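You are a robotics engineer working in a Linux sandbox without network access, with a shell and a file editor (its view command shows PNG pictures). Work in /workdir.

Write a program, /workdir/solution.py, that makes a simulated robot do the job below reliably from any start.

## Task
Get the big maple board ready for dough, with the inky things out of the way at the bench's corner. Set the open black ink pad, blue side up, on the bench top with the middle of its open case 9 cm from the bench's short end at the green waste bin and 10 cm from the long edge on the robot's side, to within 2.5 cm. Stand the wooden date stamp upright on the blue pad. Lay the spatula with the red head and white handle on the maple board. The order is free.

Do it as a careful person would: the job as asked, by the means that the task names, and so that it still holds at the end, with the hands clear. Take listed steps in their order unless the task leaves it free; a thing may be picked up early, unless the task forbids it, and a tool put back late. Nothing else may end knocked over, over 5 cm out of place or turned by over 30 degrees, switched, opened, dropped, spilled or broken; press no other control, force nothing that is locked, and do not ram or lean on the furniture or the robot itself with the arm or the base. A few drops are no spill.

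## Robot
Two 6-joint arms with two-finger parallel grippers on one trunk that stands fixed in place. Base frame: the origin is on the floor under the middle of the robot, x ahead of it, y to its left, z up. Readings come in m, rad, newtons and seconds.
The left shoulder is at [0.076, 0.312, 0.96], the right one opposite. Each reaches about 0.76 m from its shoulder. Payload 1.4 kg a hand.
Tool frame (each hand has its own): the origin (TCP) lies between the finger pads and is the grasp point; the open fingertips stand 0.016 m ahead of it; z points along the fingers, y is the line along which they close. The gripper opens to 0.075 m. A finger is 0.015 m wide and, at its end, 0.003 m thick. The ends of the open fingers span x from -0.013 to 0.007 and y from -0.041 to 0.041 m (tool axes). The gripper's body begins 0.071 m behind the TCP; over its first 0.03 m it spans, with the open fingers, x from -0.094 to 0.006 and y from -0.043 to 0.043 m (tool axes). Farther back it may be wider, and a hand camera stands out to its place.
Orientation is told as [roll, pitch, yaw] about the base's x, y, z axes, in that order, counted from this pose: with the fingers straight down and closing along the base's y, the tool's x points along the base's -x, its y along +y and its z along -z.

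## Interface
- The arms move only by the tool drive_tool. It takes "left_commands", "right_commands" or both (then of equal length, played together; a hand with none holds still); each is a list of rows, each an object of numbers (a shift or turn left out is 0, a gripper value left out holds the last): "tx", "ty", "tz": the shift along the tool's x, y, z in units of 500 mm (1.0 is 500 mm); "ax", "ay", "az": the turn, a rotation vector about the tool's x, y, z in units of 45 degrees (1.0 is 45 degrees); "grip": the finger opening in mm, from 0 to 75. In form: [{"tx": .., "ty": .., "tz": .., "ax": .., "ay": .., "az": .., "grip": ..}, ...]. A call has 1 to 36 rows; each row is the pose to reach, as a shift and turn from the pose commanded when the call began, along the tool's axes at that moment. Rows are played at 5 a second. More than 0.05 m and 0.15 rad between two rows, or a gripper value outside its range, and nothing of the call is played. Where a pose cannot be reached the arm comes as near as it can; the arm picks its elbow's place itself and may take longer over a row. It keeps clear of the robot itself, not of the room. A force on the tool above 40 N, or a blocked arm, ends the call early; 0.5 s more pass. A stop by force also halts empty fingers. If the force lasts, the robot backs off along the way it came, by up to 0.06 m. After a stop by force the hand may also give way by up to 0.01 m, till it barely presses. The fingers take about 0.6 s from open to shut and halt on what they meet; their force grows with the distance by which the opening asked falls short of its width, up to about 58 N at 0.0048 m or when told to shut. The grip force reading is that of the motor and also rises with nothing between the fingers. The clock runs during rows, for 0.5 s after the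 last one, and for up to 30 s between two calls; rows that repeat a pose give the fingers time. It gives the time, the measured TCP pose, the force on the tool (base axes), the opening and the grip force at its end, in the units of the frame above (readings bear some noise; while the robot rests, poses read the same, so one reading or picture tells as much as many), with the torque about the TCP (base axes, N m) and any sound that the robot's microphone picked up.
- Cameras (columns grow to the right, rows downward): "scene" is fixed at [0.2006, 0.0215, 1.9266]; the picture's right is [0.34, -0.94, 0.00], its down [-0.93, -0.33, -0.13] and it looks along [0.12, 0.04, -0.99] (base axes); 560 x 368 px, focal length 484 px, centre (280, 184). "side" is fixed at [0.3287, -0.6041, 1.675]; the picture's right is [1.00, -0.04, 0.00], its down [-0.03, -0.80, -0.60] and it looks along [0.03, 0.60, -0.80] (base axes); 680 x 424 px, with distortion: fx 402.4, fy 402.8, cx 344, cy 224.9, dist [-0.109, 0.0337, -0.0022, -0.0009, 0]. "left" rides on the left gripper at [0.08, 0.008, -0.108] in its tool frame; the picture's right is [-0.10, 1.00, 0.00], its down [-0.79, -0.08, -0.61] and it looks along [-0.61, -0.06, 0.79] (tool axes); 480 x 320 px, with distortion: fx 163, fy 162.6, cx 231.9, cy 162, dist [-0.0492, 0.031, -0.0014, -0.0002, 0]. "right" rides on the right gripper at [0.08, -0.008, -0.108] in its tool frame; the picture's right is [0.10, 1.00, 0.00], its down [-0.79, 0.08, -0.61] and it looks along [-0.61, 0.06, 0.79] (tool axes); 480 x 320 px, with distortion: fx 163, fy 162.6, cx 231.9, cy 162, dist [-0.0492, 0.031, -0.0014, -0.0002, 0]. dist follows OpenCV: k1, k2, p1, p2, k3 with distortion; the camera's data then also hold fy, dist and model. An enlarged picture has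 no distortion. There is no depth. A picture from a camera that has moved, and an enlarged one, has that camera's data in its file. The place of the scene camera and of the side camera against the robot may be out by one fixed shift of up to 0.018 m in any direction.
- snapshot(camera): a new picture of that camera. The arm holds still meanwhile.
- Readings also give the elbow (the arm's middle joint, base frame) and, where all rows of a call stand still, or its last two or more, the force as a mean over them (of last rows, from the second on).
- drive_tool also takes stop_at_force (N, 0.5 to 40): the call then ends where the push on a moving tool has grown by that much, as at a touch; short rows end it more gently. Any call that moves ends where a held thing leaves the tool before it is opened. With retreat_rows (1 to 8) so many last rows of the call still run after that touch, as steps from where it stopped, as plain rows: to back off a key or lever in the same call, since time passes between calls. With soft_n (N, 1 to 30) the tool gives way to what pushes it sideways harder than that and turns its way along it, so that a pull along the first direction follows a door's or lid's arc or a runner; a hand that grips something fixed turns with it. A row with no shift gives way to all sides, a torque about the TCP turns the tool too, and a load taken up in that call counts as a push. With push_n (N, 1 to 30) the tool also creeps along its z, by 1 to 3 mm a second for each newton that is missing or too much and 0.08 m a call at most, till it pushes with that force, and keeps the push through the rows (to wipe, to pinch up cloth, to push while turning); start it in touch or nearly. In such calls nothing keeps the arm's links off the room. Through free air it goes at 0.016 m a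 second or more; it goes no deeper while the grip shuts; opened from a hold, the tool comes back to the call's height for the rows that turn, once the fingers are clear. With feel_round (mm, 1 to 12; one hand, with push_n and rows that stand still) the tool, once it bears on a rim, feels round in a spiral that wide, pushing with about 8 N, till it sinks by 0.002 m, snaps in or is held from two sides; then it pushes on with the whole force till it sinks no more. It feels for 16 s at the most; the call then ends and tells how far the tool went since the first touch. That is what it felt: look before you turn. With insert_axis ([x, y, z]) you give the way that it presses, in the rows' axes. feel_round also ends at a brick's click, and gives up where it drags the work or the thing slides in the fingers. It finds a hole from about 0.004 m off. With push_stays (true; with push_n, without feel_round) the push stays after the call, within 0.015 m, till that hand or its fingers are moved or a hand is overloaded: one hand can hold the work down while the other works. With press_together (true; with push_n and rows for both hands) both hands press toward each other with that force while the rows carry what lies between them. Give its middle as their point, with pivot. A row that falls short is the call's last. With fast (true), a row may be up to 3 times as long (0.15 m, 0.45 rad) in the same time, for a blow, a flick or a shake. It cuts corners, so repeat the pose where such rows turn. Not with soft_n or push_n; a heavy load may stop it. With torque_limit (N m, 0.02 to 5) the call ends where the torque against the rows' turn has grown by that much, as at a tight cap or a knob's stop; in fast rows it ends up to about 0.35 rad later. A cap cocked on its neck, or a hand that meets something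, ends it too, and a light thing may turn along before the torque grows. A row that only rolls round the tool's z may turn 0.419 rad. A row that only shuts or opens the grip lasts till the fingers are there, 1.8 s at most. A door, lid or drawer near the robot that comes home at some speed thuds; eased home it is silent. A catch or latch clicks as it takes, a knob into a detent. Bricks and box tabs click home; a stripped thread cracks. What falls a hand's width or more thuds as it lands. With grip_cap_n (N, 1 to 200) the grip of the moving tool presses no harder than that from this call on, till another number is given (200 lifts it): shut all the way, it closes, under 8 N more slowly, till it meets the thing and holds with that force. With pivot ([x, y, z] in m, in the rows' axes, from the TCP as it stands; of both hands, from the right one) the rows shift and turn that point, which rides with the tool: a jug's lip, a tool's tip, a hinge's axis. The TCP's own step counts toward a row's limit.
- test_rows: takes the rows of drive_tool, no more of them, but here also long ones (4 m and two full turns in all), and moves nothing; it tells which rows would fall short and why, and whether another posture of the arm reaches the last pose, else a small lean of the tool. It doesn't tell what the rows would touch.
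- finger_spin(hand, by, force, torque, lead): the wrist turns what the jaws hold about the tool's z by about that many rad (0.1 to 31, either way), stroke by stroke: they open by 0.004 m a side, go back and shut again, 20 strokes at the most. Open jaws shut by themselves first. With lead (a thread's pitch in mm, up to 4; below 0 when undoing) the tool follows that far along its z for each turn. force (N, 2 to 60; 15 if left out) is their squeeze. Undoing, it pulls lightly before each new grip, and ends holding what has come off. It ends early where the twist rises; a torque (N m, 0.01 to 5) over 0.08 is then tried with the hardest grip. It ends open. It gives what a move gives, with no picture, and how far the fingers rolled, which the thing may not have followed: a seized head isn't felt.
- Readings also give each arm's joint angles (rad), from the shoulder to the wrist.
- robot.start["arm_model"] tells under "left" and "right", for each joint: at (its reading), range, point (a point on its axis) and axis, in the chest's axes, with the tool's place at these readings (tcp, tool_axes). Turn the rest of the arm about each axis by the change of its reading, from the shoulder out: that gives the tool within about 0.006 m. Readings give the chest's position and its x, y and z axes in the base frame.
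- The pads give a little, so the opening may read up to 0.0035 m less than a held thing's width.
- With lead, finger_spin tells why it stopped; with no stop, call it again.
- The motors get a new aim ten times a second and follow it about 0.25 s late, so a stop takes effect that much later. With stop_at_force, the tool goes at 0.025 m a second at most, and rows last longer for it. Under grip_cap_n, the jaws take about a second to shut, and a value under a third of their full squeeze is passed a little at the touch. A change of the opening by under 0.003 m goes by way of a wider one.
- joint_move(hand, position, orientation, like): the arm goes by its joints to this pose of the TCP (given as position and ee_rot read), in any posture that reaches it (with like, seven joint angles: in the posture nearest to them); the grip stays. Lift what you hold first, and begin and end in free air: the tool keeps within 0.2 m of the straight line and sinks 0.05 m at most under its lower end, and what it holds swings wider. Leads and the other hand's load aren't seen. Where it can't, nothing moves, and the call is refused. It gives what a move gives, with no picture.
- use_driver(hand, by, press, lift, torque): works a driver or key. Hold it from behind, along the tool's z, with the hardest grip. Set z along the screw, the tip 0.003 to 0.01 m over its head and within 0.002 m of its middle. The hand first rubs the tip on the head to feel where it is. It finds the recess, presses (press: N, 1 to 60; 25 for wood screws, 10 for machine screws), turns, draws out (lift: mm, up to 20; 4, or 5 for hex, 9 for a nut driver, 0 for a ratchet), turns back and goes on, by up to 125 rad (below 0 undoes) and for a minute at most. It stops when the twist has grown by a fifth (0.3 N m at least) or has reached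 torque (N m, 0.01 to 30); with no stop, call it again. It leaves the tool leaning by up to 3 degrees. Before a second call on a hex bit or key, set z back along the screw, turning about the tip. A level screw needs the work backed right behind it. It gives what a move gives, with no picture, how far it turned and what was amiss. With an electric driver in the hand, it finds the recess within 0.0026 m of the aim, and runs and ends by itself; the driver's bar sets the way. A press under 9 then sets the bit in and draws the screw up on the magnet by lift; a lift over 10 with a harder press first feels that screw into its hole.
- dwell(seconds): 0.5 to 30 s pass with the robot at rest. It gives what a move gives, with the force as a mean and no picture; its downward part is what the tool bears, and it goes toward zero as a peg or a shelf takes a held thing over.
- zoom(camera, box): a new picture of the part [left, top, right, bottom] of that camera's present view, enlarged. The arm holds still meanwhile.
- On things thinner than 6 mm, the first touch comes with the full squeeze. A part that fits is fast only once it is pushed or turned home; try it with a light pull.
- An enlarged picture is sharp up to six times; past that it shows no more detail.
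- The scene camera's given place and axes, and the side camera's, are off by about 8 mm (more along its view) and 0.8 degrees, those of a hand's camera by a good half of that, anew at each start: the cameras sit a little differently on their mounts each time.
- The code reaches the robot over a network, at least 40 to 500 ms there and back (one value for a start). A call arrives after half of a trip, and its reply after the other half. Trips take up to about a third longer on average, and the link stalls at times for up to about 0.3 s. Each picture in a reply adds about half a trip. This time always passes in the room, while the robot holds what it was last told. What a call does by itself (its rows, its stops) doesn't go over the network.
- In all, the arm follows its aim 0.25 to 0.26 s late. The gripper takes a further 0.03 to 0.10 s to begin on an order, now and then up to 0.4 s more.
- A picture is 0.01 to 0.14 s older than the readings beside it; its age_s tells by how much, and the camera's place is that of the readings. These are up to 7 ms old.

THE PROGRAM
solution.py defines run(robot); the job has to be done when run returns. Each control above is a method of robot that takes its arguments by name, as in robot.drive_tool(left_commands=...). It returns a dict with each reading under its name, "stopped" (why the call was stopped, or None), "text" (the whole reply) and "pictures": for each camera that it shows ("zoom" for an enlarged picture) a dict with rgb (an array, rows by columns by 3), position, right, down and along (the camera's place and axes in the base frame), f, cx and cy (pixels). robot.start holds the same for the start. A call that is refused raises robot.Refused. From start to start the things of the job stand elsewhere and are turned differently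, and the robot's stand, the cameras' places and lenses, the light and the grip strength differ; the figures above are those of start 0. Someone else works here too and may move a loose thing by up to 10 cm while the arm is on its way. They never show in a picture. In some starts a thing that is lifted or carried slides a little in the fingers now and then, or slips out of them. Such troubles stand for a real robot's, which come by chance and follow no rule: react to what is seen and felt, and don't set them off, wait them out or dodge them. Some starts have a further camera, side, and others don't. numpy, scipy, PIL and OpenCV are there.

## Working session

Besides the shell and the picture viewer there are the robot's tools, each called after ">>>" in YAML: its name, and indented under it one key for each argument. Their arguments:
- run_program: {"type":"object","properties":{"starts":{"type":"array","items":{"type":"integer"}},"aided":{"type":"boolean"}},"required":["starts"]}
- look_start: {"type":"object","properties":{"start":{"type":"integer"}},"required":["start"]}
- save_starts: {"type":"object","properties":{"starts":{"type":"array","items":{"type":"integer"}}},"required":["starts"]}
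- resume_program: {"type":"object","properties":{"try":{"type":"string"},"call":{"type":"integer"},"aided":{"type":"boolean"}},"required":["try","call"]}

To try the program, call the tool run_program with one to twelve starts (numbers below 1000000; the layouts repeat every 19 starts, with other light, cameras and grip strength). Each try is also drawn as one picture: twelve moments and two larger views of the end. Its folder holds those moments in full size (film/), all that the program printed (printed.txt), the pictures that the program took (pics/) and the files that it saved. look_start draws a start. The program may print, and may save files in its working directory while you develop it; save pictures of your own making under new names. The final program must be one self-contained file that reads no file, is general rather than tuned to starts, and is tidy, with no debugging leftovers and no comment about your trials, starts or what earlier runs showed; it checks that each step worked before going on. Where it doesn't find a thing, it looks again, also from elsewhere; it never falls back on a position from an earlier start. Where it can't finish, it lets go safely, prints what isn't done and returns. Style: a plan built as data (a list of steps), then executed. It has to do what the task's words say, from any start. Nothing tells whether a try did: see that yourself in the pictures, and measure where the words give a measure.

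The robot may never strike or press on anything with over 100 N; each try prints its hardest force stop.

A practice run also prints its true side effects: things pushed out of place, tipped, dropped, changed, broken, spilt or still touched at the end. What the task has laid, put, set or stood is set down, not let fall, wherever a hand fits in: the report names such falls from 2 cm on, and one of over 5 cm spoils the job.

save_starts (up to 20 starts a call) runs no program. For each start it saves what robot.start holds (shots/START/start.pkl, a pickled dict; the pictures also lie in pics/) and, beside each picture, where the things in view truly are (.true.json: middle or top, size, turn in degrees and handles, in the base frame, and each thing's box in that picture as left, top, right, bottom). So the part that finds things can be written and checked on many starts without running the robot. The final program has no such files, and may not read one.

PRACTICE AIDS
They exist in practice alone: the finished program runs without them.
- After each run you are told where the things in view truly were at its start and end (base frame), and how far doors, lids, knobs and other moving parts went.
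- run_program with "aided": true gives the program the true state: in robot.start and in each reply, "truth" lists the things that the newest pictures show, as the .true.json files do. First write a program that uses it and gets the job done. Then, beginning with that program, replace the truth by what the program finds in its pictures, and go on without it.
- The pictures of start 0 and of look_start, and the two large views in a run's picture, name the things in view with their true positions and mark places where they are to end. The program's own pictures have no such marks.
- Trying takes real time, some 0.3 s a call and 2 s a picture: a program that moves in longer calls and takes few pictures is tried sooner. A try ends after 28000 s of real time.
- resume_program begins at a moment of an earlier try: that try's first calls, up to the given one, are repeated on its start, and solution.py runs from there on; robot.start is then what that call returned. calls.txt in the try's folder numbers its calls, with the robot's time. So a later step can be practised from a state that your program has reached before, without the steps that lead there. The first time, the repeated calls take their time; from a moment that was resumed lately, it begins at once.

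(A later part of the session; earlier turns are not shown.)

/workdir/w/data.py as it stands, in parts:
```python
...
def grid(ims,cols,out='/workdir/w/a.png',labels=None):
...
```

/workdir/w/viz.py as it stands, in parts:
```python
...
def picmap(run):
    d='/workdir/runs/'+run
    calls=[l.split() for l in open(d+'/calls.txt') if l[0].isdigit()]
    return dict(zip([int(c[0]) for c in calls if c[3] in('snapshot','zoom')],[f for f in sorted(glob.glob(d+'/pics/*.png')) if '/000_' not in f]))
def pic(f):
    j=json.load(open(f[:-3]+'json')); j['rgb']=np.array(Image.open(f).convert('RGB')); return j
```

View /workdir/runs/023_start209/film.png

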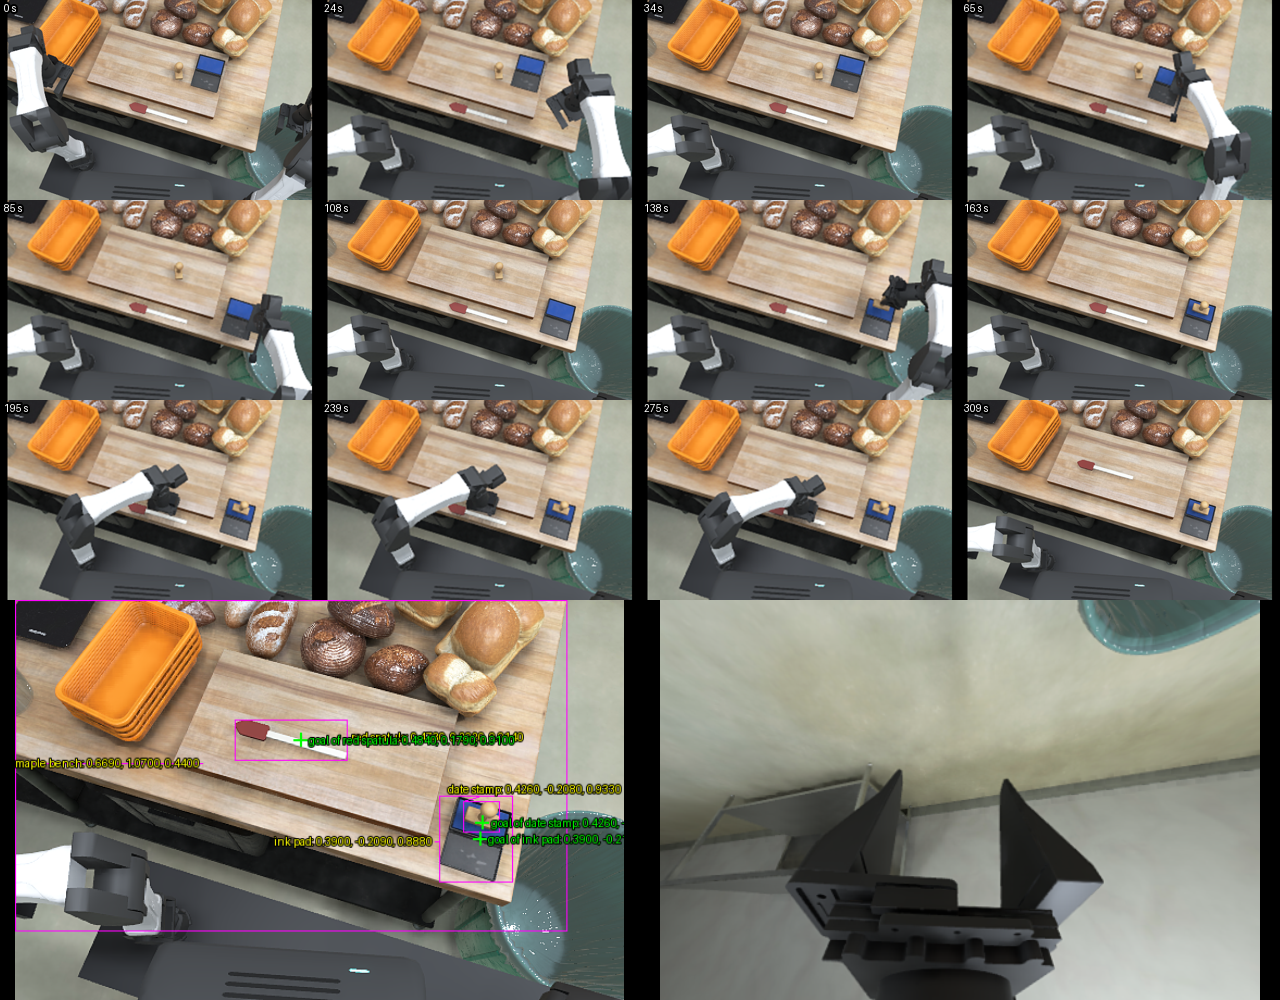

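>>> run_program:
  starts: [212,213,214,215,216,217,218,235,236,254,255,234]

```text
start 212: the program ran to its end; ended at 220 s after 153 calls; force stops 0; side effects: none; picture: runs/024_start212/film.png
truly, at the start (base frame, m): ink pad middle [0.457, 0.019, 0.918], turned 90.0 degrees; maple bench middle [0.669, 1.02, 0.44], turned 90.0 degrees; date stamp middle [0.596, -0.006, 0.949], turned 24.0 degrees; ink pad top [0.493, 0.019, 0.924], turned 90.0 degrees; red spatula middle [0.305, 0.161, 0.884], turned -91.0 degrees; maple board top [0.484, 0.129, 0.91], turned 90.0 degrees; proofing basket middle [0.513, 0.501, 0.971], turned 80.0 degrees; proofing basket middle [0.513, 0.5, 0.952], turned 80.0 degrees; proofing basket middle [0.513, 0.5, 0.932], turned 80.0 degrees; proofing basket middle [0.513, 0.5, 0.913], turned 80.0 degrees; measuring jug middle [0.4, 0.79, 0.952], turned 110.0 degrees; small white loaf middle [0.692, -0.148, 0.924]
truly, at the end (base frame, m): ink pad middle [0.391, -0.256, 0.888], turned 90.0 degrees; maple bench middle [0.669, 1.02, 0.44], turned 90.0 degrees; date stamp middle [0.426, -0.252, 0.933], turned 90.0 degrees; ink pad top [0.427, -0.256, 0.894], turned 90.0 degrees; red spatula middle [0.446, 0.152, 0.914], turned -91.0 degrees; maple board top [0.484, 0.129, 0.91], turned 90.0 degrees
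All done.

start 213: the program ran to its end; ended at 254 s after 149 calls; force stops 0; side effects: none; picture: runs/024_start213/film.png
truly, at the start (base frame, m): ink pad middle [0.478, 0.052, 0.918], turned 90.0 degrees; maple bench middle [0.719, 1.07, 0.44], turned 90.0 degrees; date stamp middle [0.654, 0.041, 0.949], turned 142.0 degrees; ink pad top [0.514, 0.052, 0.924], turned 90.0 degrees; red spatula middle [0.37, 0.097, 0.884], turned -90.0 degrees; maple board top [0.534, 0.179, 0.91], turned 90.0 degrees; maple board middle [0.554, 0.149, 0.895], turned 90.0 degrees; proofing basket middle [0.563, 0.55, 0.913], turned 80.0 degrees; proofing basket middle [0.563, 0.55, 0.932], turned 80.0 degrees; proofing basket middle [0.563, 0.55, 0.952], turned 80.0 degrees; proofing basket middle [0.563, 0.551, 0.971], turned 80.0 degrees
truly, at the end (base frame, m): ink pad middle [0.437, -0.209, 0.888], turned 91.0 degrees; maple bench middle [0.719, 1.07, 0.44], turned 90.0 degrees; date stamp middle [0.469, -0.203, 0.933], turned 91.0 degrees; ink pad top [0.473, -0.209, 0.894], turned 91.0 degrees; red spatula middle [0.497, 0.209, 0.914], turned -90.0 degrees; maple board top [0.534, 0.179, 0.91], turned 90.0 degrees
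All done.

start 214: the program ran to its end; ended at 331 s after 207 calls; force stops 0; side effects: none; picture: runs/024_start214/film.png
truly, at the start (base frame, m): ink pad middle [0.527, 0.034, 0.918], turned 90.0 degrees; maple bench middle [0.719, 1.02, 0.44], turned 90.0 degrees; date stamp middle [0.517, -0.087, 0.949], turned 118.0 degrees; ink pad top [0.563, 0.034, 0.924], turned 90.0 degrees; red spatula middle [0.37, 0.047, 0.884], turned -90.0 degrees; maple board top [0.534, 0.129, 0.91], turned 90.0 degrees; maple board middle [0.554, 0.099, 0.895], turned 90.0 degrees; proofing basket middle [0.563, 0.5, 0.913], turned 80.0 degrees; proofing basket middle [0.563, 0.5, 0.932], turned 80.0 degrees; proofing basket middle [0.563, 0.5, 0.952], turned 80.0 degrees; proofing basket middle [0.563, 0.501, 0.971], turned 80.0 degrees
truly, at the end (base frame, m): ink pad middle [0.443, -0.256, 0.888], turned 93.0 degrees; maple bench middle [0.719, 1.02, 0.44], turned 90.0 degrees; date stamp middle [0.479, -0.258, 0.933], turned 92.0 degrees; ink pad top [0.479, -0.255, 0.894], turned 93.0 degrees; red spatula middle [0.5, 0.155, 0.914], turned -90.0 degrees; maple board top [0.534, 0.129, 0.91], turned 90.0 degrees
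Trouble: the spatula is no longer in the hand
Trouble: the spatula is no longer in the hand
Trouble: the spatula is no longer in the hand
Trouble: the spatula is no longer in the hand
All done.

start 215: the program ran to its end; ended at 243 s after 164 calls; force stops 0; side effects: none; picture: runs/024_start215/film.png
truly, at the start (base frame, m): ink pad middle [0.487, 0.088, 0.918], turned 90.0 degrees; maple bench middle [0.719, 1.12, 0.44], turned 90.0 degrees; date stamp middle [0.648, 0.125, 0.949], turned -93.0 degrees; ink pad top [0.523, 0.088, 0.924], turned 90.0 degrees; red spatula middle [0.367, 0.133, 0.884], turned -89.0 degrees; maple board top [0.534, 0.229, 0.91], turned 90.0 degrees; maple board middle [0.554, 0.199, 0.895], turned 90.0 degrees; proofing basket middle [0.563, 0.6, 0.913], turned 80.0 degrees; proofing basket middle [0.563, 0.6, 0.932], turned 80.0 degrees; proofing basket middle [0.563, 0.6, 0.952], turned 80.0 degrees; proofing basket middle [0.563, 0.601, 0.971], turned 80.0 degrees; small white loaf middle [0.742, -0.048, 0.924]
truly, at the end (base frame, m): ink pad middle [0.442, -0.158, 0.888], turned 89.0 degrees; maple bench middle [0.719, 1.12, 0.44], turned 90.0 degrees; date stamp middle [0.474, -0.157, 0.933], turned -89.0 degrees; ink pad top [0.478, -0.159, 0.894], turned 89.0 degrees; red spatula middle [0.496, 0.256, 0.914], turned -89.0 degrees; maple board top [0.534, 0.229, 0.91], turned 90.0 degrees
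All done.

start 216: the program ran to its end; ended at 288 s after 204 calls; force stops 0; side effects: none; picture: runs/024_start216/film.png
truly, at the start (base frame, m): ink pad middle [0.645, -0.126, 0.918], turned 90.0 degrees; maple bench middle [0.819, 0.97, 0.44], turned 90.0 degrees; date stamp middle [0.745, -0.018, 0.949], turned -102.0 degrees; ink pad top [0.681, -0.126, 0.924], turned 90.0 degrees; red spatula middle [0.461, 0.267, 0.884], turned 89.0 degrees; maple board top [0.634, 0.079, 0.91], turned 90.0 degrees; proofing basket middle [0.663, 0.45, 0.913], turned 80.0 degrees; proofing basket middle [0.663, 0.45, 0.932], turned 80.0 degrees; proofing basket middle [0.663, 0.45, 0.952], turned 80.0 degrees; proofing basket middle [0.663, 0.451, 0.971], turned 80.0 degrees; maple board middle [0.654, 0.049, 0.895], turned 90.0 degrees
truly, at the end (base frame, m): ink pad middle [0.543, -0.309, 0.888], turned 91.0 degrees; maple bench middle [0.819, 0.97, 0.44], turned 90.0 degrees; date stamp middle [0.575, -0.313, 0.933], turned -87.0 degrees; ink pad top [0.579, -0.309, 0.894], turned 91.0 degrees; red spatula middle [0.566, 0.146, 0.914], turned 89.0 degrees; maple board top [0.634, 0.079, 0.91], turned 90.0 degrees
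All done.

start 217: the program ran to its end; ended at 300 s after 204 calls; force stops 0; side effects: none; picture: runs/024_start217/film.png
truly, at the start (base frame, m): ink pad middle [0.531, 0.027, 0.918], turned 90.0 degrees; maple bench middle [0.769, 1.12, 0.44], turned 90.0 degrees; date stamp middle [0.693, 0.151, 0.949], turned -142.0 degrees; ink pad top [0.567, 0.027, 0.924], turned 90.0 degrees; red spatula middle [0.42, 0.147, 0.884], turned -90.0 degrees; maple board top [0.584, 0.229, 0.91], turned 90.0 degrees; maple board middle [0.604, 0.199, 0.895], turned 90.0 degrees; proofing basket middle [0.613, 0.6, 0.913], turned 80.0 degrees; proofing basket middle [0.613, 0.6, 0.932], turned 80.0 degrees; proofing basket middle [0.613, 0.6, 0.952], turned 80.0 degrees; proofing basket middle [0.613, 0.601, 0.971], turned 80.0 degrees
truly, at the end (base frame, m): ink pad middle [0.487, -0.156, 0.888], turned 92.0 degrees; maple bench middle [0.769, 1.12, 0.44], turned 90.0 degrees; date stamp middle [0.521, -0.152, 0.933], turned -89.0 degrees; ink pad top [0.523, -0.155, 0.894], turned 92.0 degrees; red spatula middle [0.572, 0.244, 0.914], turned -45.0 degrees; maple board top [0.584, 0.229, 0.91], turned 90.0 degrees
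All done.

start 218: the program ran to its end; ended at 237 s after 156 calls; force stops 0; side effects: none; picture: runs/024_start218/film.png
truly, at the start (base frame, m): ink pad middle [0.502, -0.084, 0.918], turned 90.0 degrees; maple bench middle [0.719, 0.97, 0.44], turned 90.0 degrees; date stamp middle [0.643, -0.087, 0.949], turned 82.0 degrees; ink pad top [0.538, -0.084, 0.924], turned 90.0 degrees; red spatula middle [0.366, 0.297, 0.884], turned 86.0 degrees; maple board top [0.534, 0.079, 0.91], turned 90.0 degrees; proofing basket middle [0.563, 0.45, 0.913], turned 80.0 degrees; proofing basket middle [0.563, 0.45, 0.932], turned 80.0 degrees; proofing basket middle [0.563, 0.45, 0.952], turned 80.0 degrees; proofing basket middle [0.563, 0.451, 0.971], turned 80.0 degrees; maple board middle [0.554, 0.049, 0.895], turned 90.0 degrees
truly, at the end (base frame, m): ink pad middle [0.443, -0.31, 0.888], turned 89.0 degrees; maple bench middle [0.719, 0.97, 0.44], turned 90.0 degrees; date stamp middle [0.479, -0.309, 0.933], turned 93.0 degrees; ink pad top [0.479, -0.311, 0.894], turned 89.0 degrees; red spatula middle [0.496, 0.094, 0.914], turned 86.0 degrees; maple board top [0.534, 0.079, 0.91], turned 90.0 degrees
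All done.

start 235: the program ran to its end; ended at 290 s after 190 calls; force stops 0; side effects: none; picture: runs/024_start235/film.png
truly, at the start (base frame, m): ink pad middle [0.645, -0.126, 0.918], turned 90.0 degrees; maple bench middle [0.819, 0.97, 0.44], turned 90.0 degrees; date stamp middle [0.745, -0.018, 0.949], turned -102.0 degrees; ink pad top [0.681, -0.126, 0.924], turned 90.0 degrees; red spatula middle [0.461, 0.267, 0.884], turned 89.0 degrees; maple board top [0.634, 0.079, 0.91], turned 90.0 degrees; proofing basket middle [0.663, 0.45, 0.913], turned 80.0 degrees; proofing basket middle [0.663, 0.45, 0.932], turned 80.0 degrees; proofing basket middle [0.663, 0.45, 0.952], turned 80.0 degrees; proofing basket middle [0.663, 0.451, 0.971], turned 80.0 degrees; maple board middle [0.654, 0.049, 0.895], turned 90.0 degrees
truly, at the end (base frame, m): ink pad middle [0.544, -0.309, 0.888], turned 91.0 degrees; maple bench middle [0.819, 0.97, 0.44], turned 90.0 degrees; date stamp middle [0.577, -0.315, 0.933], turned -92.0 degrees; ink pad top [0.58, -0.308, 0.894], turned 91.0 degrees; red spatula middle [0.57, 0.146, 0.914], turned 89.0 degrees; maple board top [0.634, 0.079, 0.91], turned 90.0 degrees
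All done.

start 236: the program ran to its end; ended at 325 s after 208 calls; force stops 0; side effects: none; picture: runs/024_start236/film.png
truly, at the start (base frame, m): ink pad middle [0.531, 0.027, 0.918], turned 90.0 degrees; maple bench middle [0.769, 1.12, 0.44], turned 90.0 degrees; date stamp middle [0.693, 0.151, 0.949], turned -142.0 degrees; ink pad top [0.567, 0.027, 0.924], turned 90.0 degrees; red spatula middle [0.42, 0.147, 0.884], turned -90.0 degrees; maple board top [0.584, 0.229, 0.91], turned 90.0 degrees; maple board middle [0.604, 0.199, 0.895], turned 90.0 degrees; proofing basket middle [0.613, 0.6, 0.913], turned 80.0 degrees; proofing basket middle [0.613, 0.6, 0.932], turned 80.0 degrees; proofing basket middle [0.613, 0.6, 0.952], turned 80.0 degrees; proofing basket middle [0.613, 0.601, 0.971], turned 80.0 degrees
truly, at the end (base frame, m): ink pad middle [0.496, -0.155, 0.888], turned 90.0 degrees; maple bench middle [0.769, 1.12, 0.44], turned 90.0 degrees; date stamp middle [0.533, -0.154, 0.933], turned -91.0 degrees; ink pad top [0.532, -0.155, 0.894], turned 90.0 degrees; red spatula middle [0.573, 0.252, 0.914], turned -45.0 degrees; maple board top [0.584, 0.229, 0.91], turned 90.0 degrees
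All done.

start 254: the program ran to its end; ended at 280 s after 199 calls; force stops 0; side effects: none; picture: runs/024_start254/film.png
truly, at the start (base frame, m): ink pad middle [0.645, -0.126, 0.918], turned 90.0 degrees; maple bench middle [0.819, 0.97, 0.44], turned 90.0 degrees; date stamp middle [0.745, -0.018, 0.949], turned -102.0 degrees; ink pad top [0.681, -0.126, 0.924], turned 90.0 degrees; red spatula middle [0.461, 0.267, 0.884], turned 89.0 degrees; maple board top [0.634, 0.079, 0.91], turned 90.0 degrees; proofing basket middle [0.663, 0.45, 0.913], turned 80.0 degrees; proofing basket middle [0.663, 0.45, 0.932], turned 80.0 degrees; proofing basket middle [0.663, 0.45, 0.952], turned 80.0 degrees; proofing basket middle [0.663, 0.451, 0.971], turned 80.0 degrees; maple board middle [0.654, 0.049, 0.895], turned 90.0 degrees
truly, at the end (base frame, m): ink pad middle [0.546, -0.308, 0.888], turned 90.0 degrees; maple bench middle [0.819, 0.97, 0.44], turned 90.0 degrees; date stamp middle [0.578, -0.31, 0.933], turned -86.0 degrees; ink pad top [0.582, -0.308, 0.894], turned 90.0 degrees; red spatula middle [0.568, 0.151, 0.914], turned 88.0 degrees; maple board top [0.634, 0.079, 0.91], turned 90.0 degrees
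All done.

start 255: the program ran to its end; ended at 276 s after 200 calls; force stops 0; side effects: none; picture: runs/024_start255/film.png
truly, at the start (base frame, m): ink pad middle [0.531, 0.027, 0.918], turned 90.0 degrees; maple bench middle [0.769, 1.12, 0.44], turned 90.0 degrees; date stamp middle [0.693, 0.151, 0.949], turned -142.0 degrees; ink pad top [0.567, 0.027, 0.924], turned 90.0 degrees; red spatula middle [0.42, 0.147, 0.884], turned -90.0 degrees; maple board top [0.584, 0.229, 0.91], turned 90.0 degrees; maple board middle [0.604, 0.199, 0.895], turned 90.0 degrees; proofing basket middle [0.613, 0.6, 0.913], turned 80.0 degrees; proofing basket middle [0.613, 0.6, 0.932], turned 80.0 degrees; proofing basket middle [0.613, 0.6, 0.952], turned 80.0 degrees; proofing basket middle [0.613, 0.601, 0.971], turned 80.0 degrees
truly, at the end (base frame, m): ink pad middle [0.49, -0.155, 0.888], turned 91.0 degrees; maple bench middle [0.769, 1.12, 0.44], turned 90.0 degrees; date stamp middle [0.524, -0.151, 0.933], turned -90.0 degrees; ink pad top [0.526, -0.154, 0.894], turned 91.0 degrees; red spatula middle [0.57, 0.252, 0.914], turned -45.0 degrees; maple board top [0.584, 0.229, 0.91], turned 90.0 degrees
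All done.

start 234: the program ran to its end; ended at 271 s after 185 calls; force stops 0; side effects: none; picture: runs/024_start234/film.png
truly, at the start (base frame, m): ink pad middle [0.487, 0.088, 0.918], turned 90.0 degrees; maple bench middle [0.719, 1.12, 0.44], turned 90.0 degrees; date stamp middle [0.648, 0.125, 0.949], turned -93.0 degrees; ink pad top [0.523, 0.088, 0.924], turned 90.0 degrees; red spatula middle [0.367, 0.133, 0.884], turned -89.0 degrees; maple board top [0.534, 0.229, 0.91], turned 90.0 degrees; maple board middle [0.554, 0.199, 0.895], turned 90.0 degrees; proofing basket middle [0.563, 0.6, 0.913], turned 80.0 degrees; proofing basket middle [0.563, 0.6, 0.932], turned 80.0 degrees; proofing basket middle [0.563, 0.6, 0.952], turned 80.0 degrees; proofing basket middle [0.563, 0.601, 0.971], turned 80.0 degrees; small white loaf middle [0.742, -0.048, 0.924]
truly, at the end (base frame, m): ink pad middle [0.437, -0.158, 0.888], turned 91.0 degrees; maple bench middle [0.719, 1.12, 0.44], turned 90.0 degrees; date stamp middle [0.469, -0.161, 0.933], turned -89.0 degrees; ink pad top [0.473, -0.158, 0.894], turned 91.0 degrees; red spatula middle [0.495, 0.252, 0.914], turned -90.0 degrees; maple board top [0.534, 0.229, 0.91], turned 90.0 degrees
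Trouble: the ink pad is no longer in the hand
Trouble: the ink pad is no longer in the hand
All done.
```

```bash
cd /workdir && ls runs/024_start214/film | tr '\n' ' '; cat > w/t.py <<'E'
from viz import *
ims=[];labels=[]
for d in sorted(glob.glob('runs/02[34]_start*')):
    f=[f for f in sorted(glob.glob(d+'/pics/*_scene.png'))][-1]
    ims.append(cv2.resize(np.array(Image.open(f).convert('RGB')),(336,221),interpolation=cv2.INTER_AREA)); labels.append(d[-3:])
grid(ims,6,labels=labels)
F=picmap('024_start214'); ns=[n for n in F if n>100 and ('left' in F[n] or 'right' in F[n]) and n+1 not in F]
print(ns)
grid([pic(F[n])['rgb'][0:230,130:340] for n in ns],8,'/workdir/w/b.png',labels=ns)
E
python3 w/t.py; cmp solution.py bak/solution_023.py && echo same
```

```text
00_0s.png 01_26s.png 02_37s.png 03_64s.png 04_92s.png 05_115s.png 06_141s.png 07_180s.png 08_212s.png 09_265s.png 10_294s.png 11_331s.png [109, 118, 121, 125, 142, 145, 149, 166, 169, 173, 184, 187, 191, 201]
same
```

View /workdir/w/a.png

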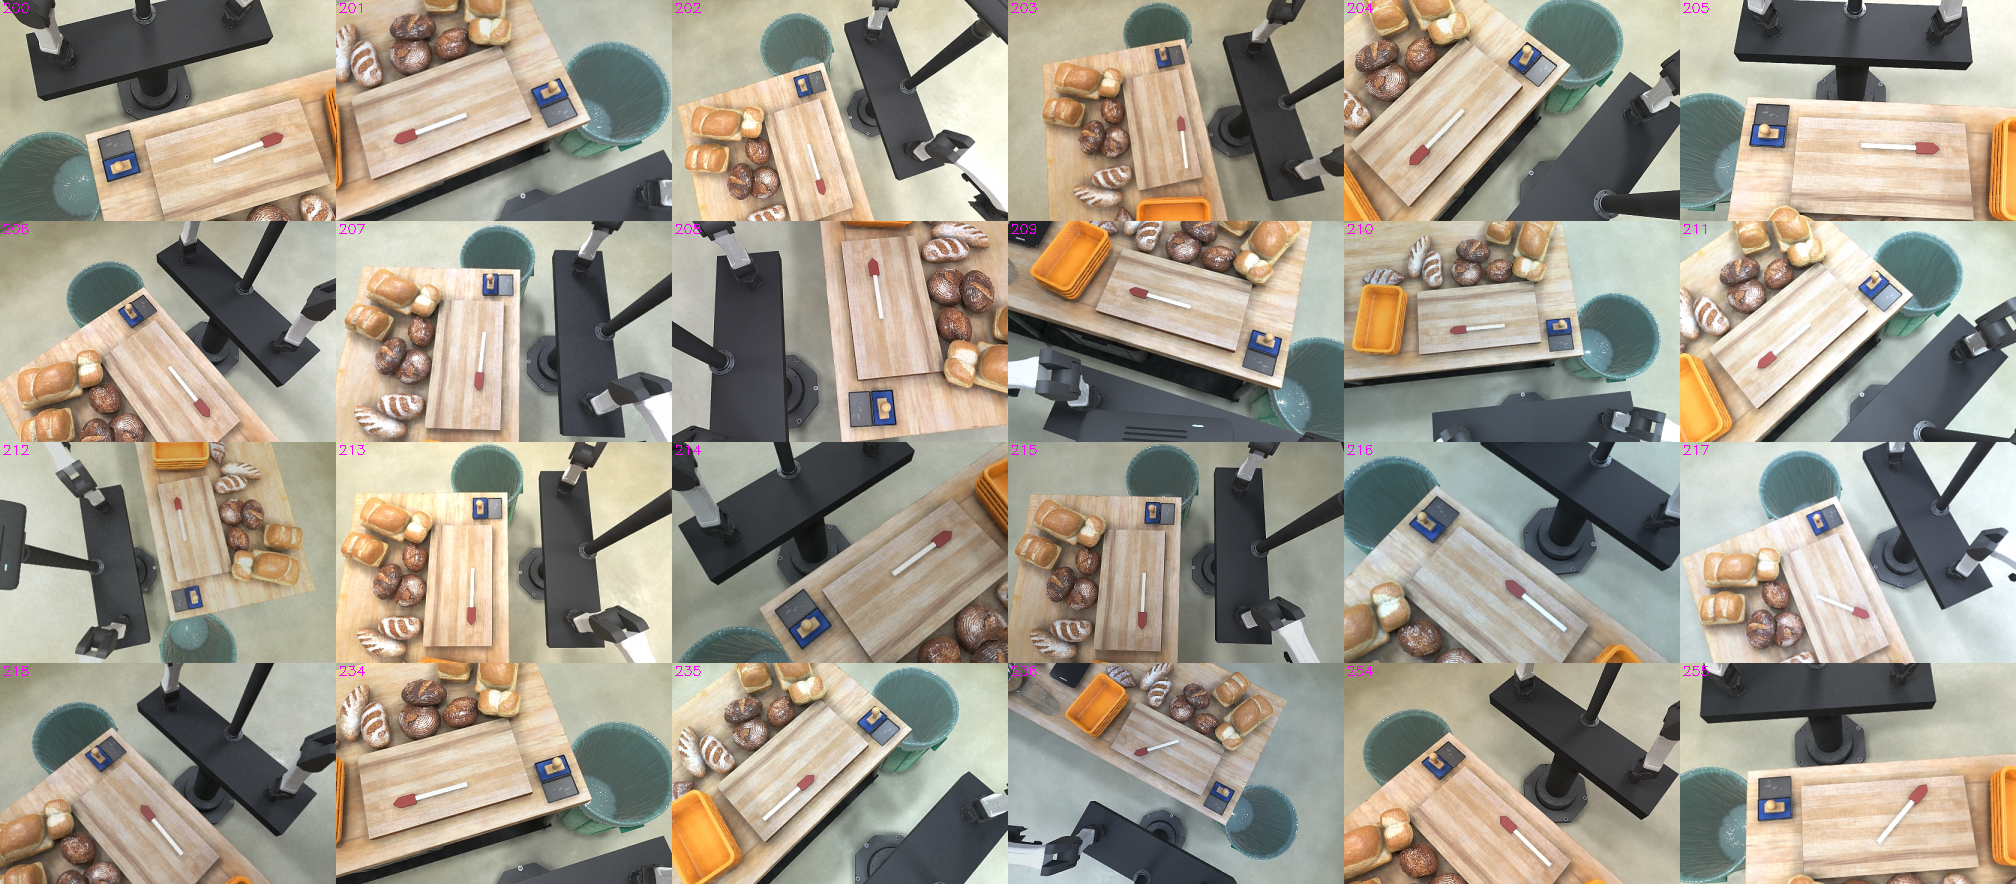

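View /workdir/w/b.png

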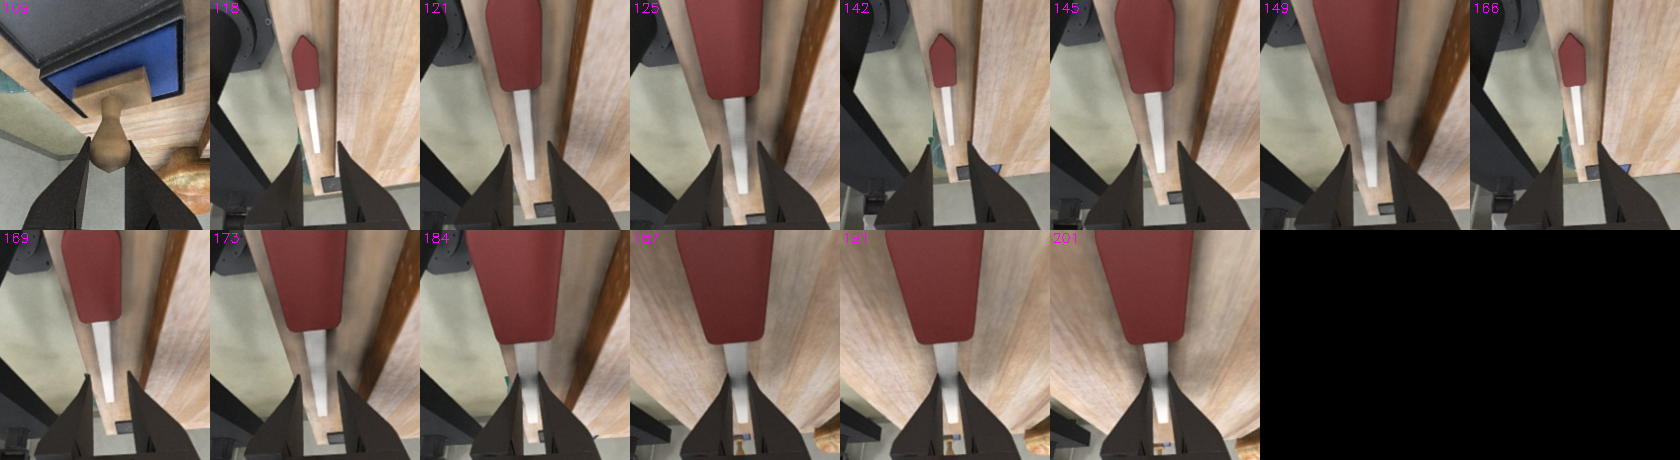

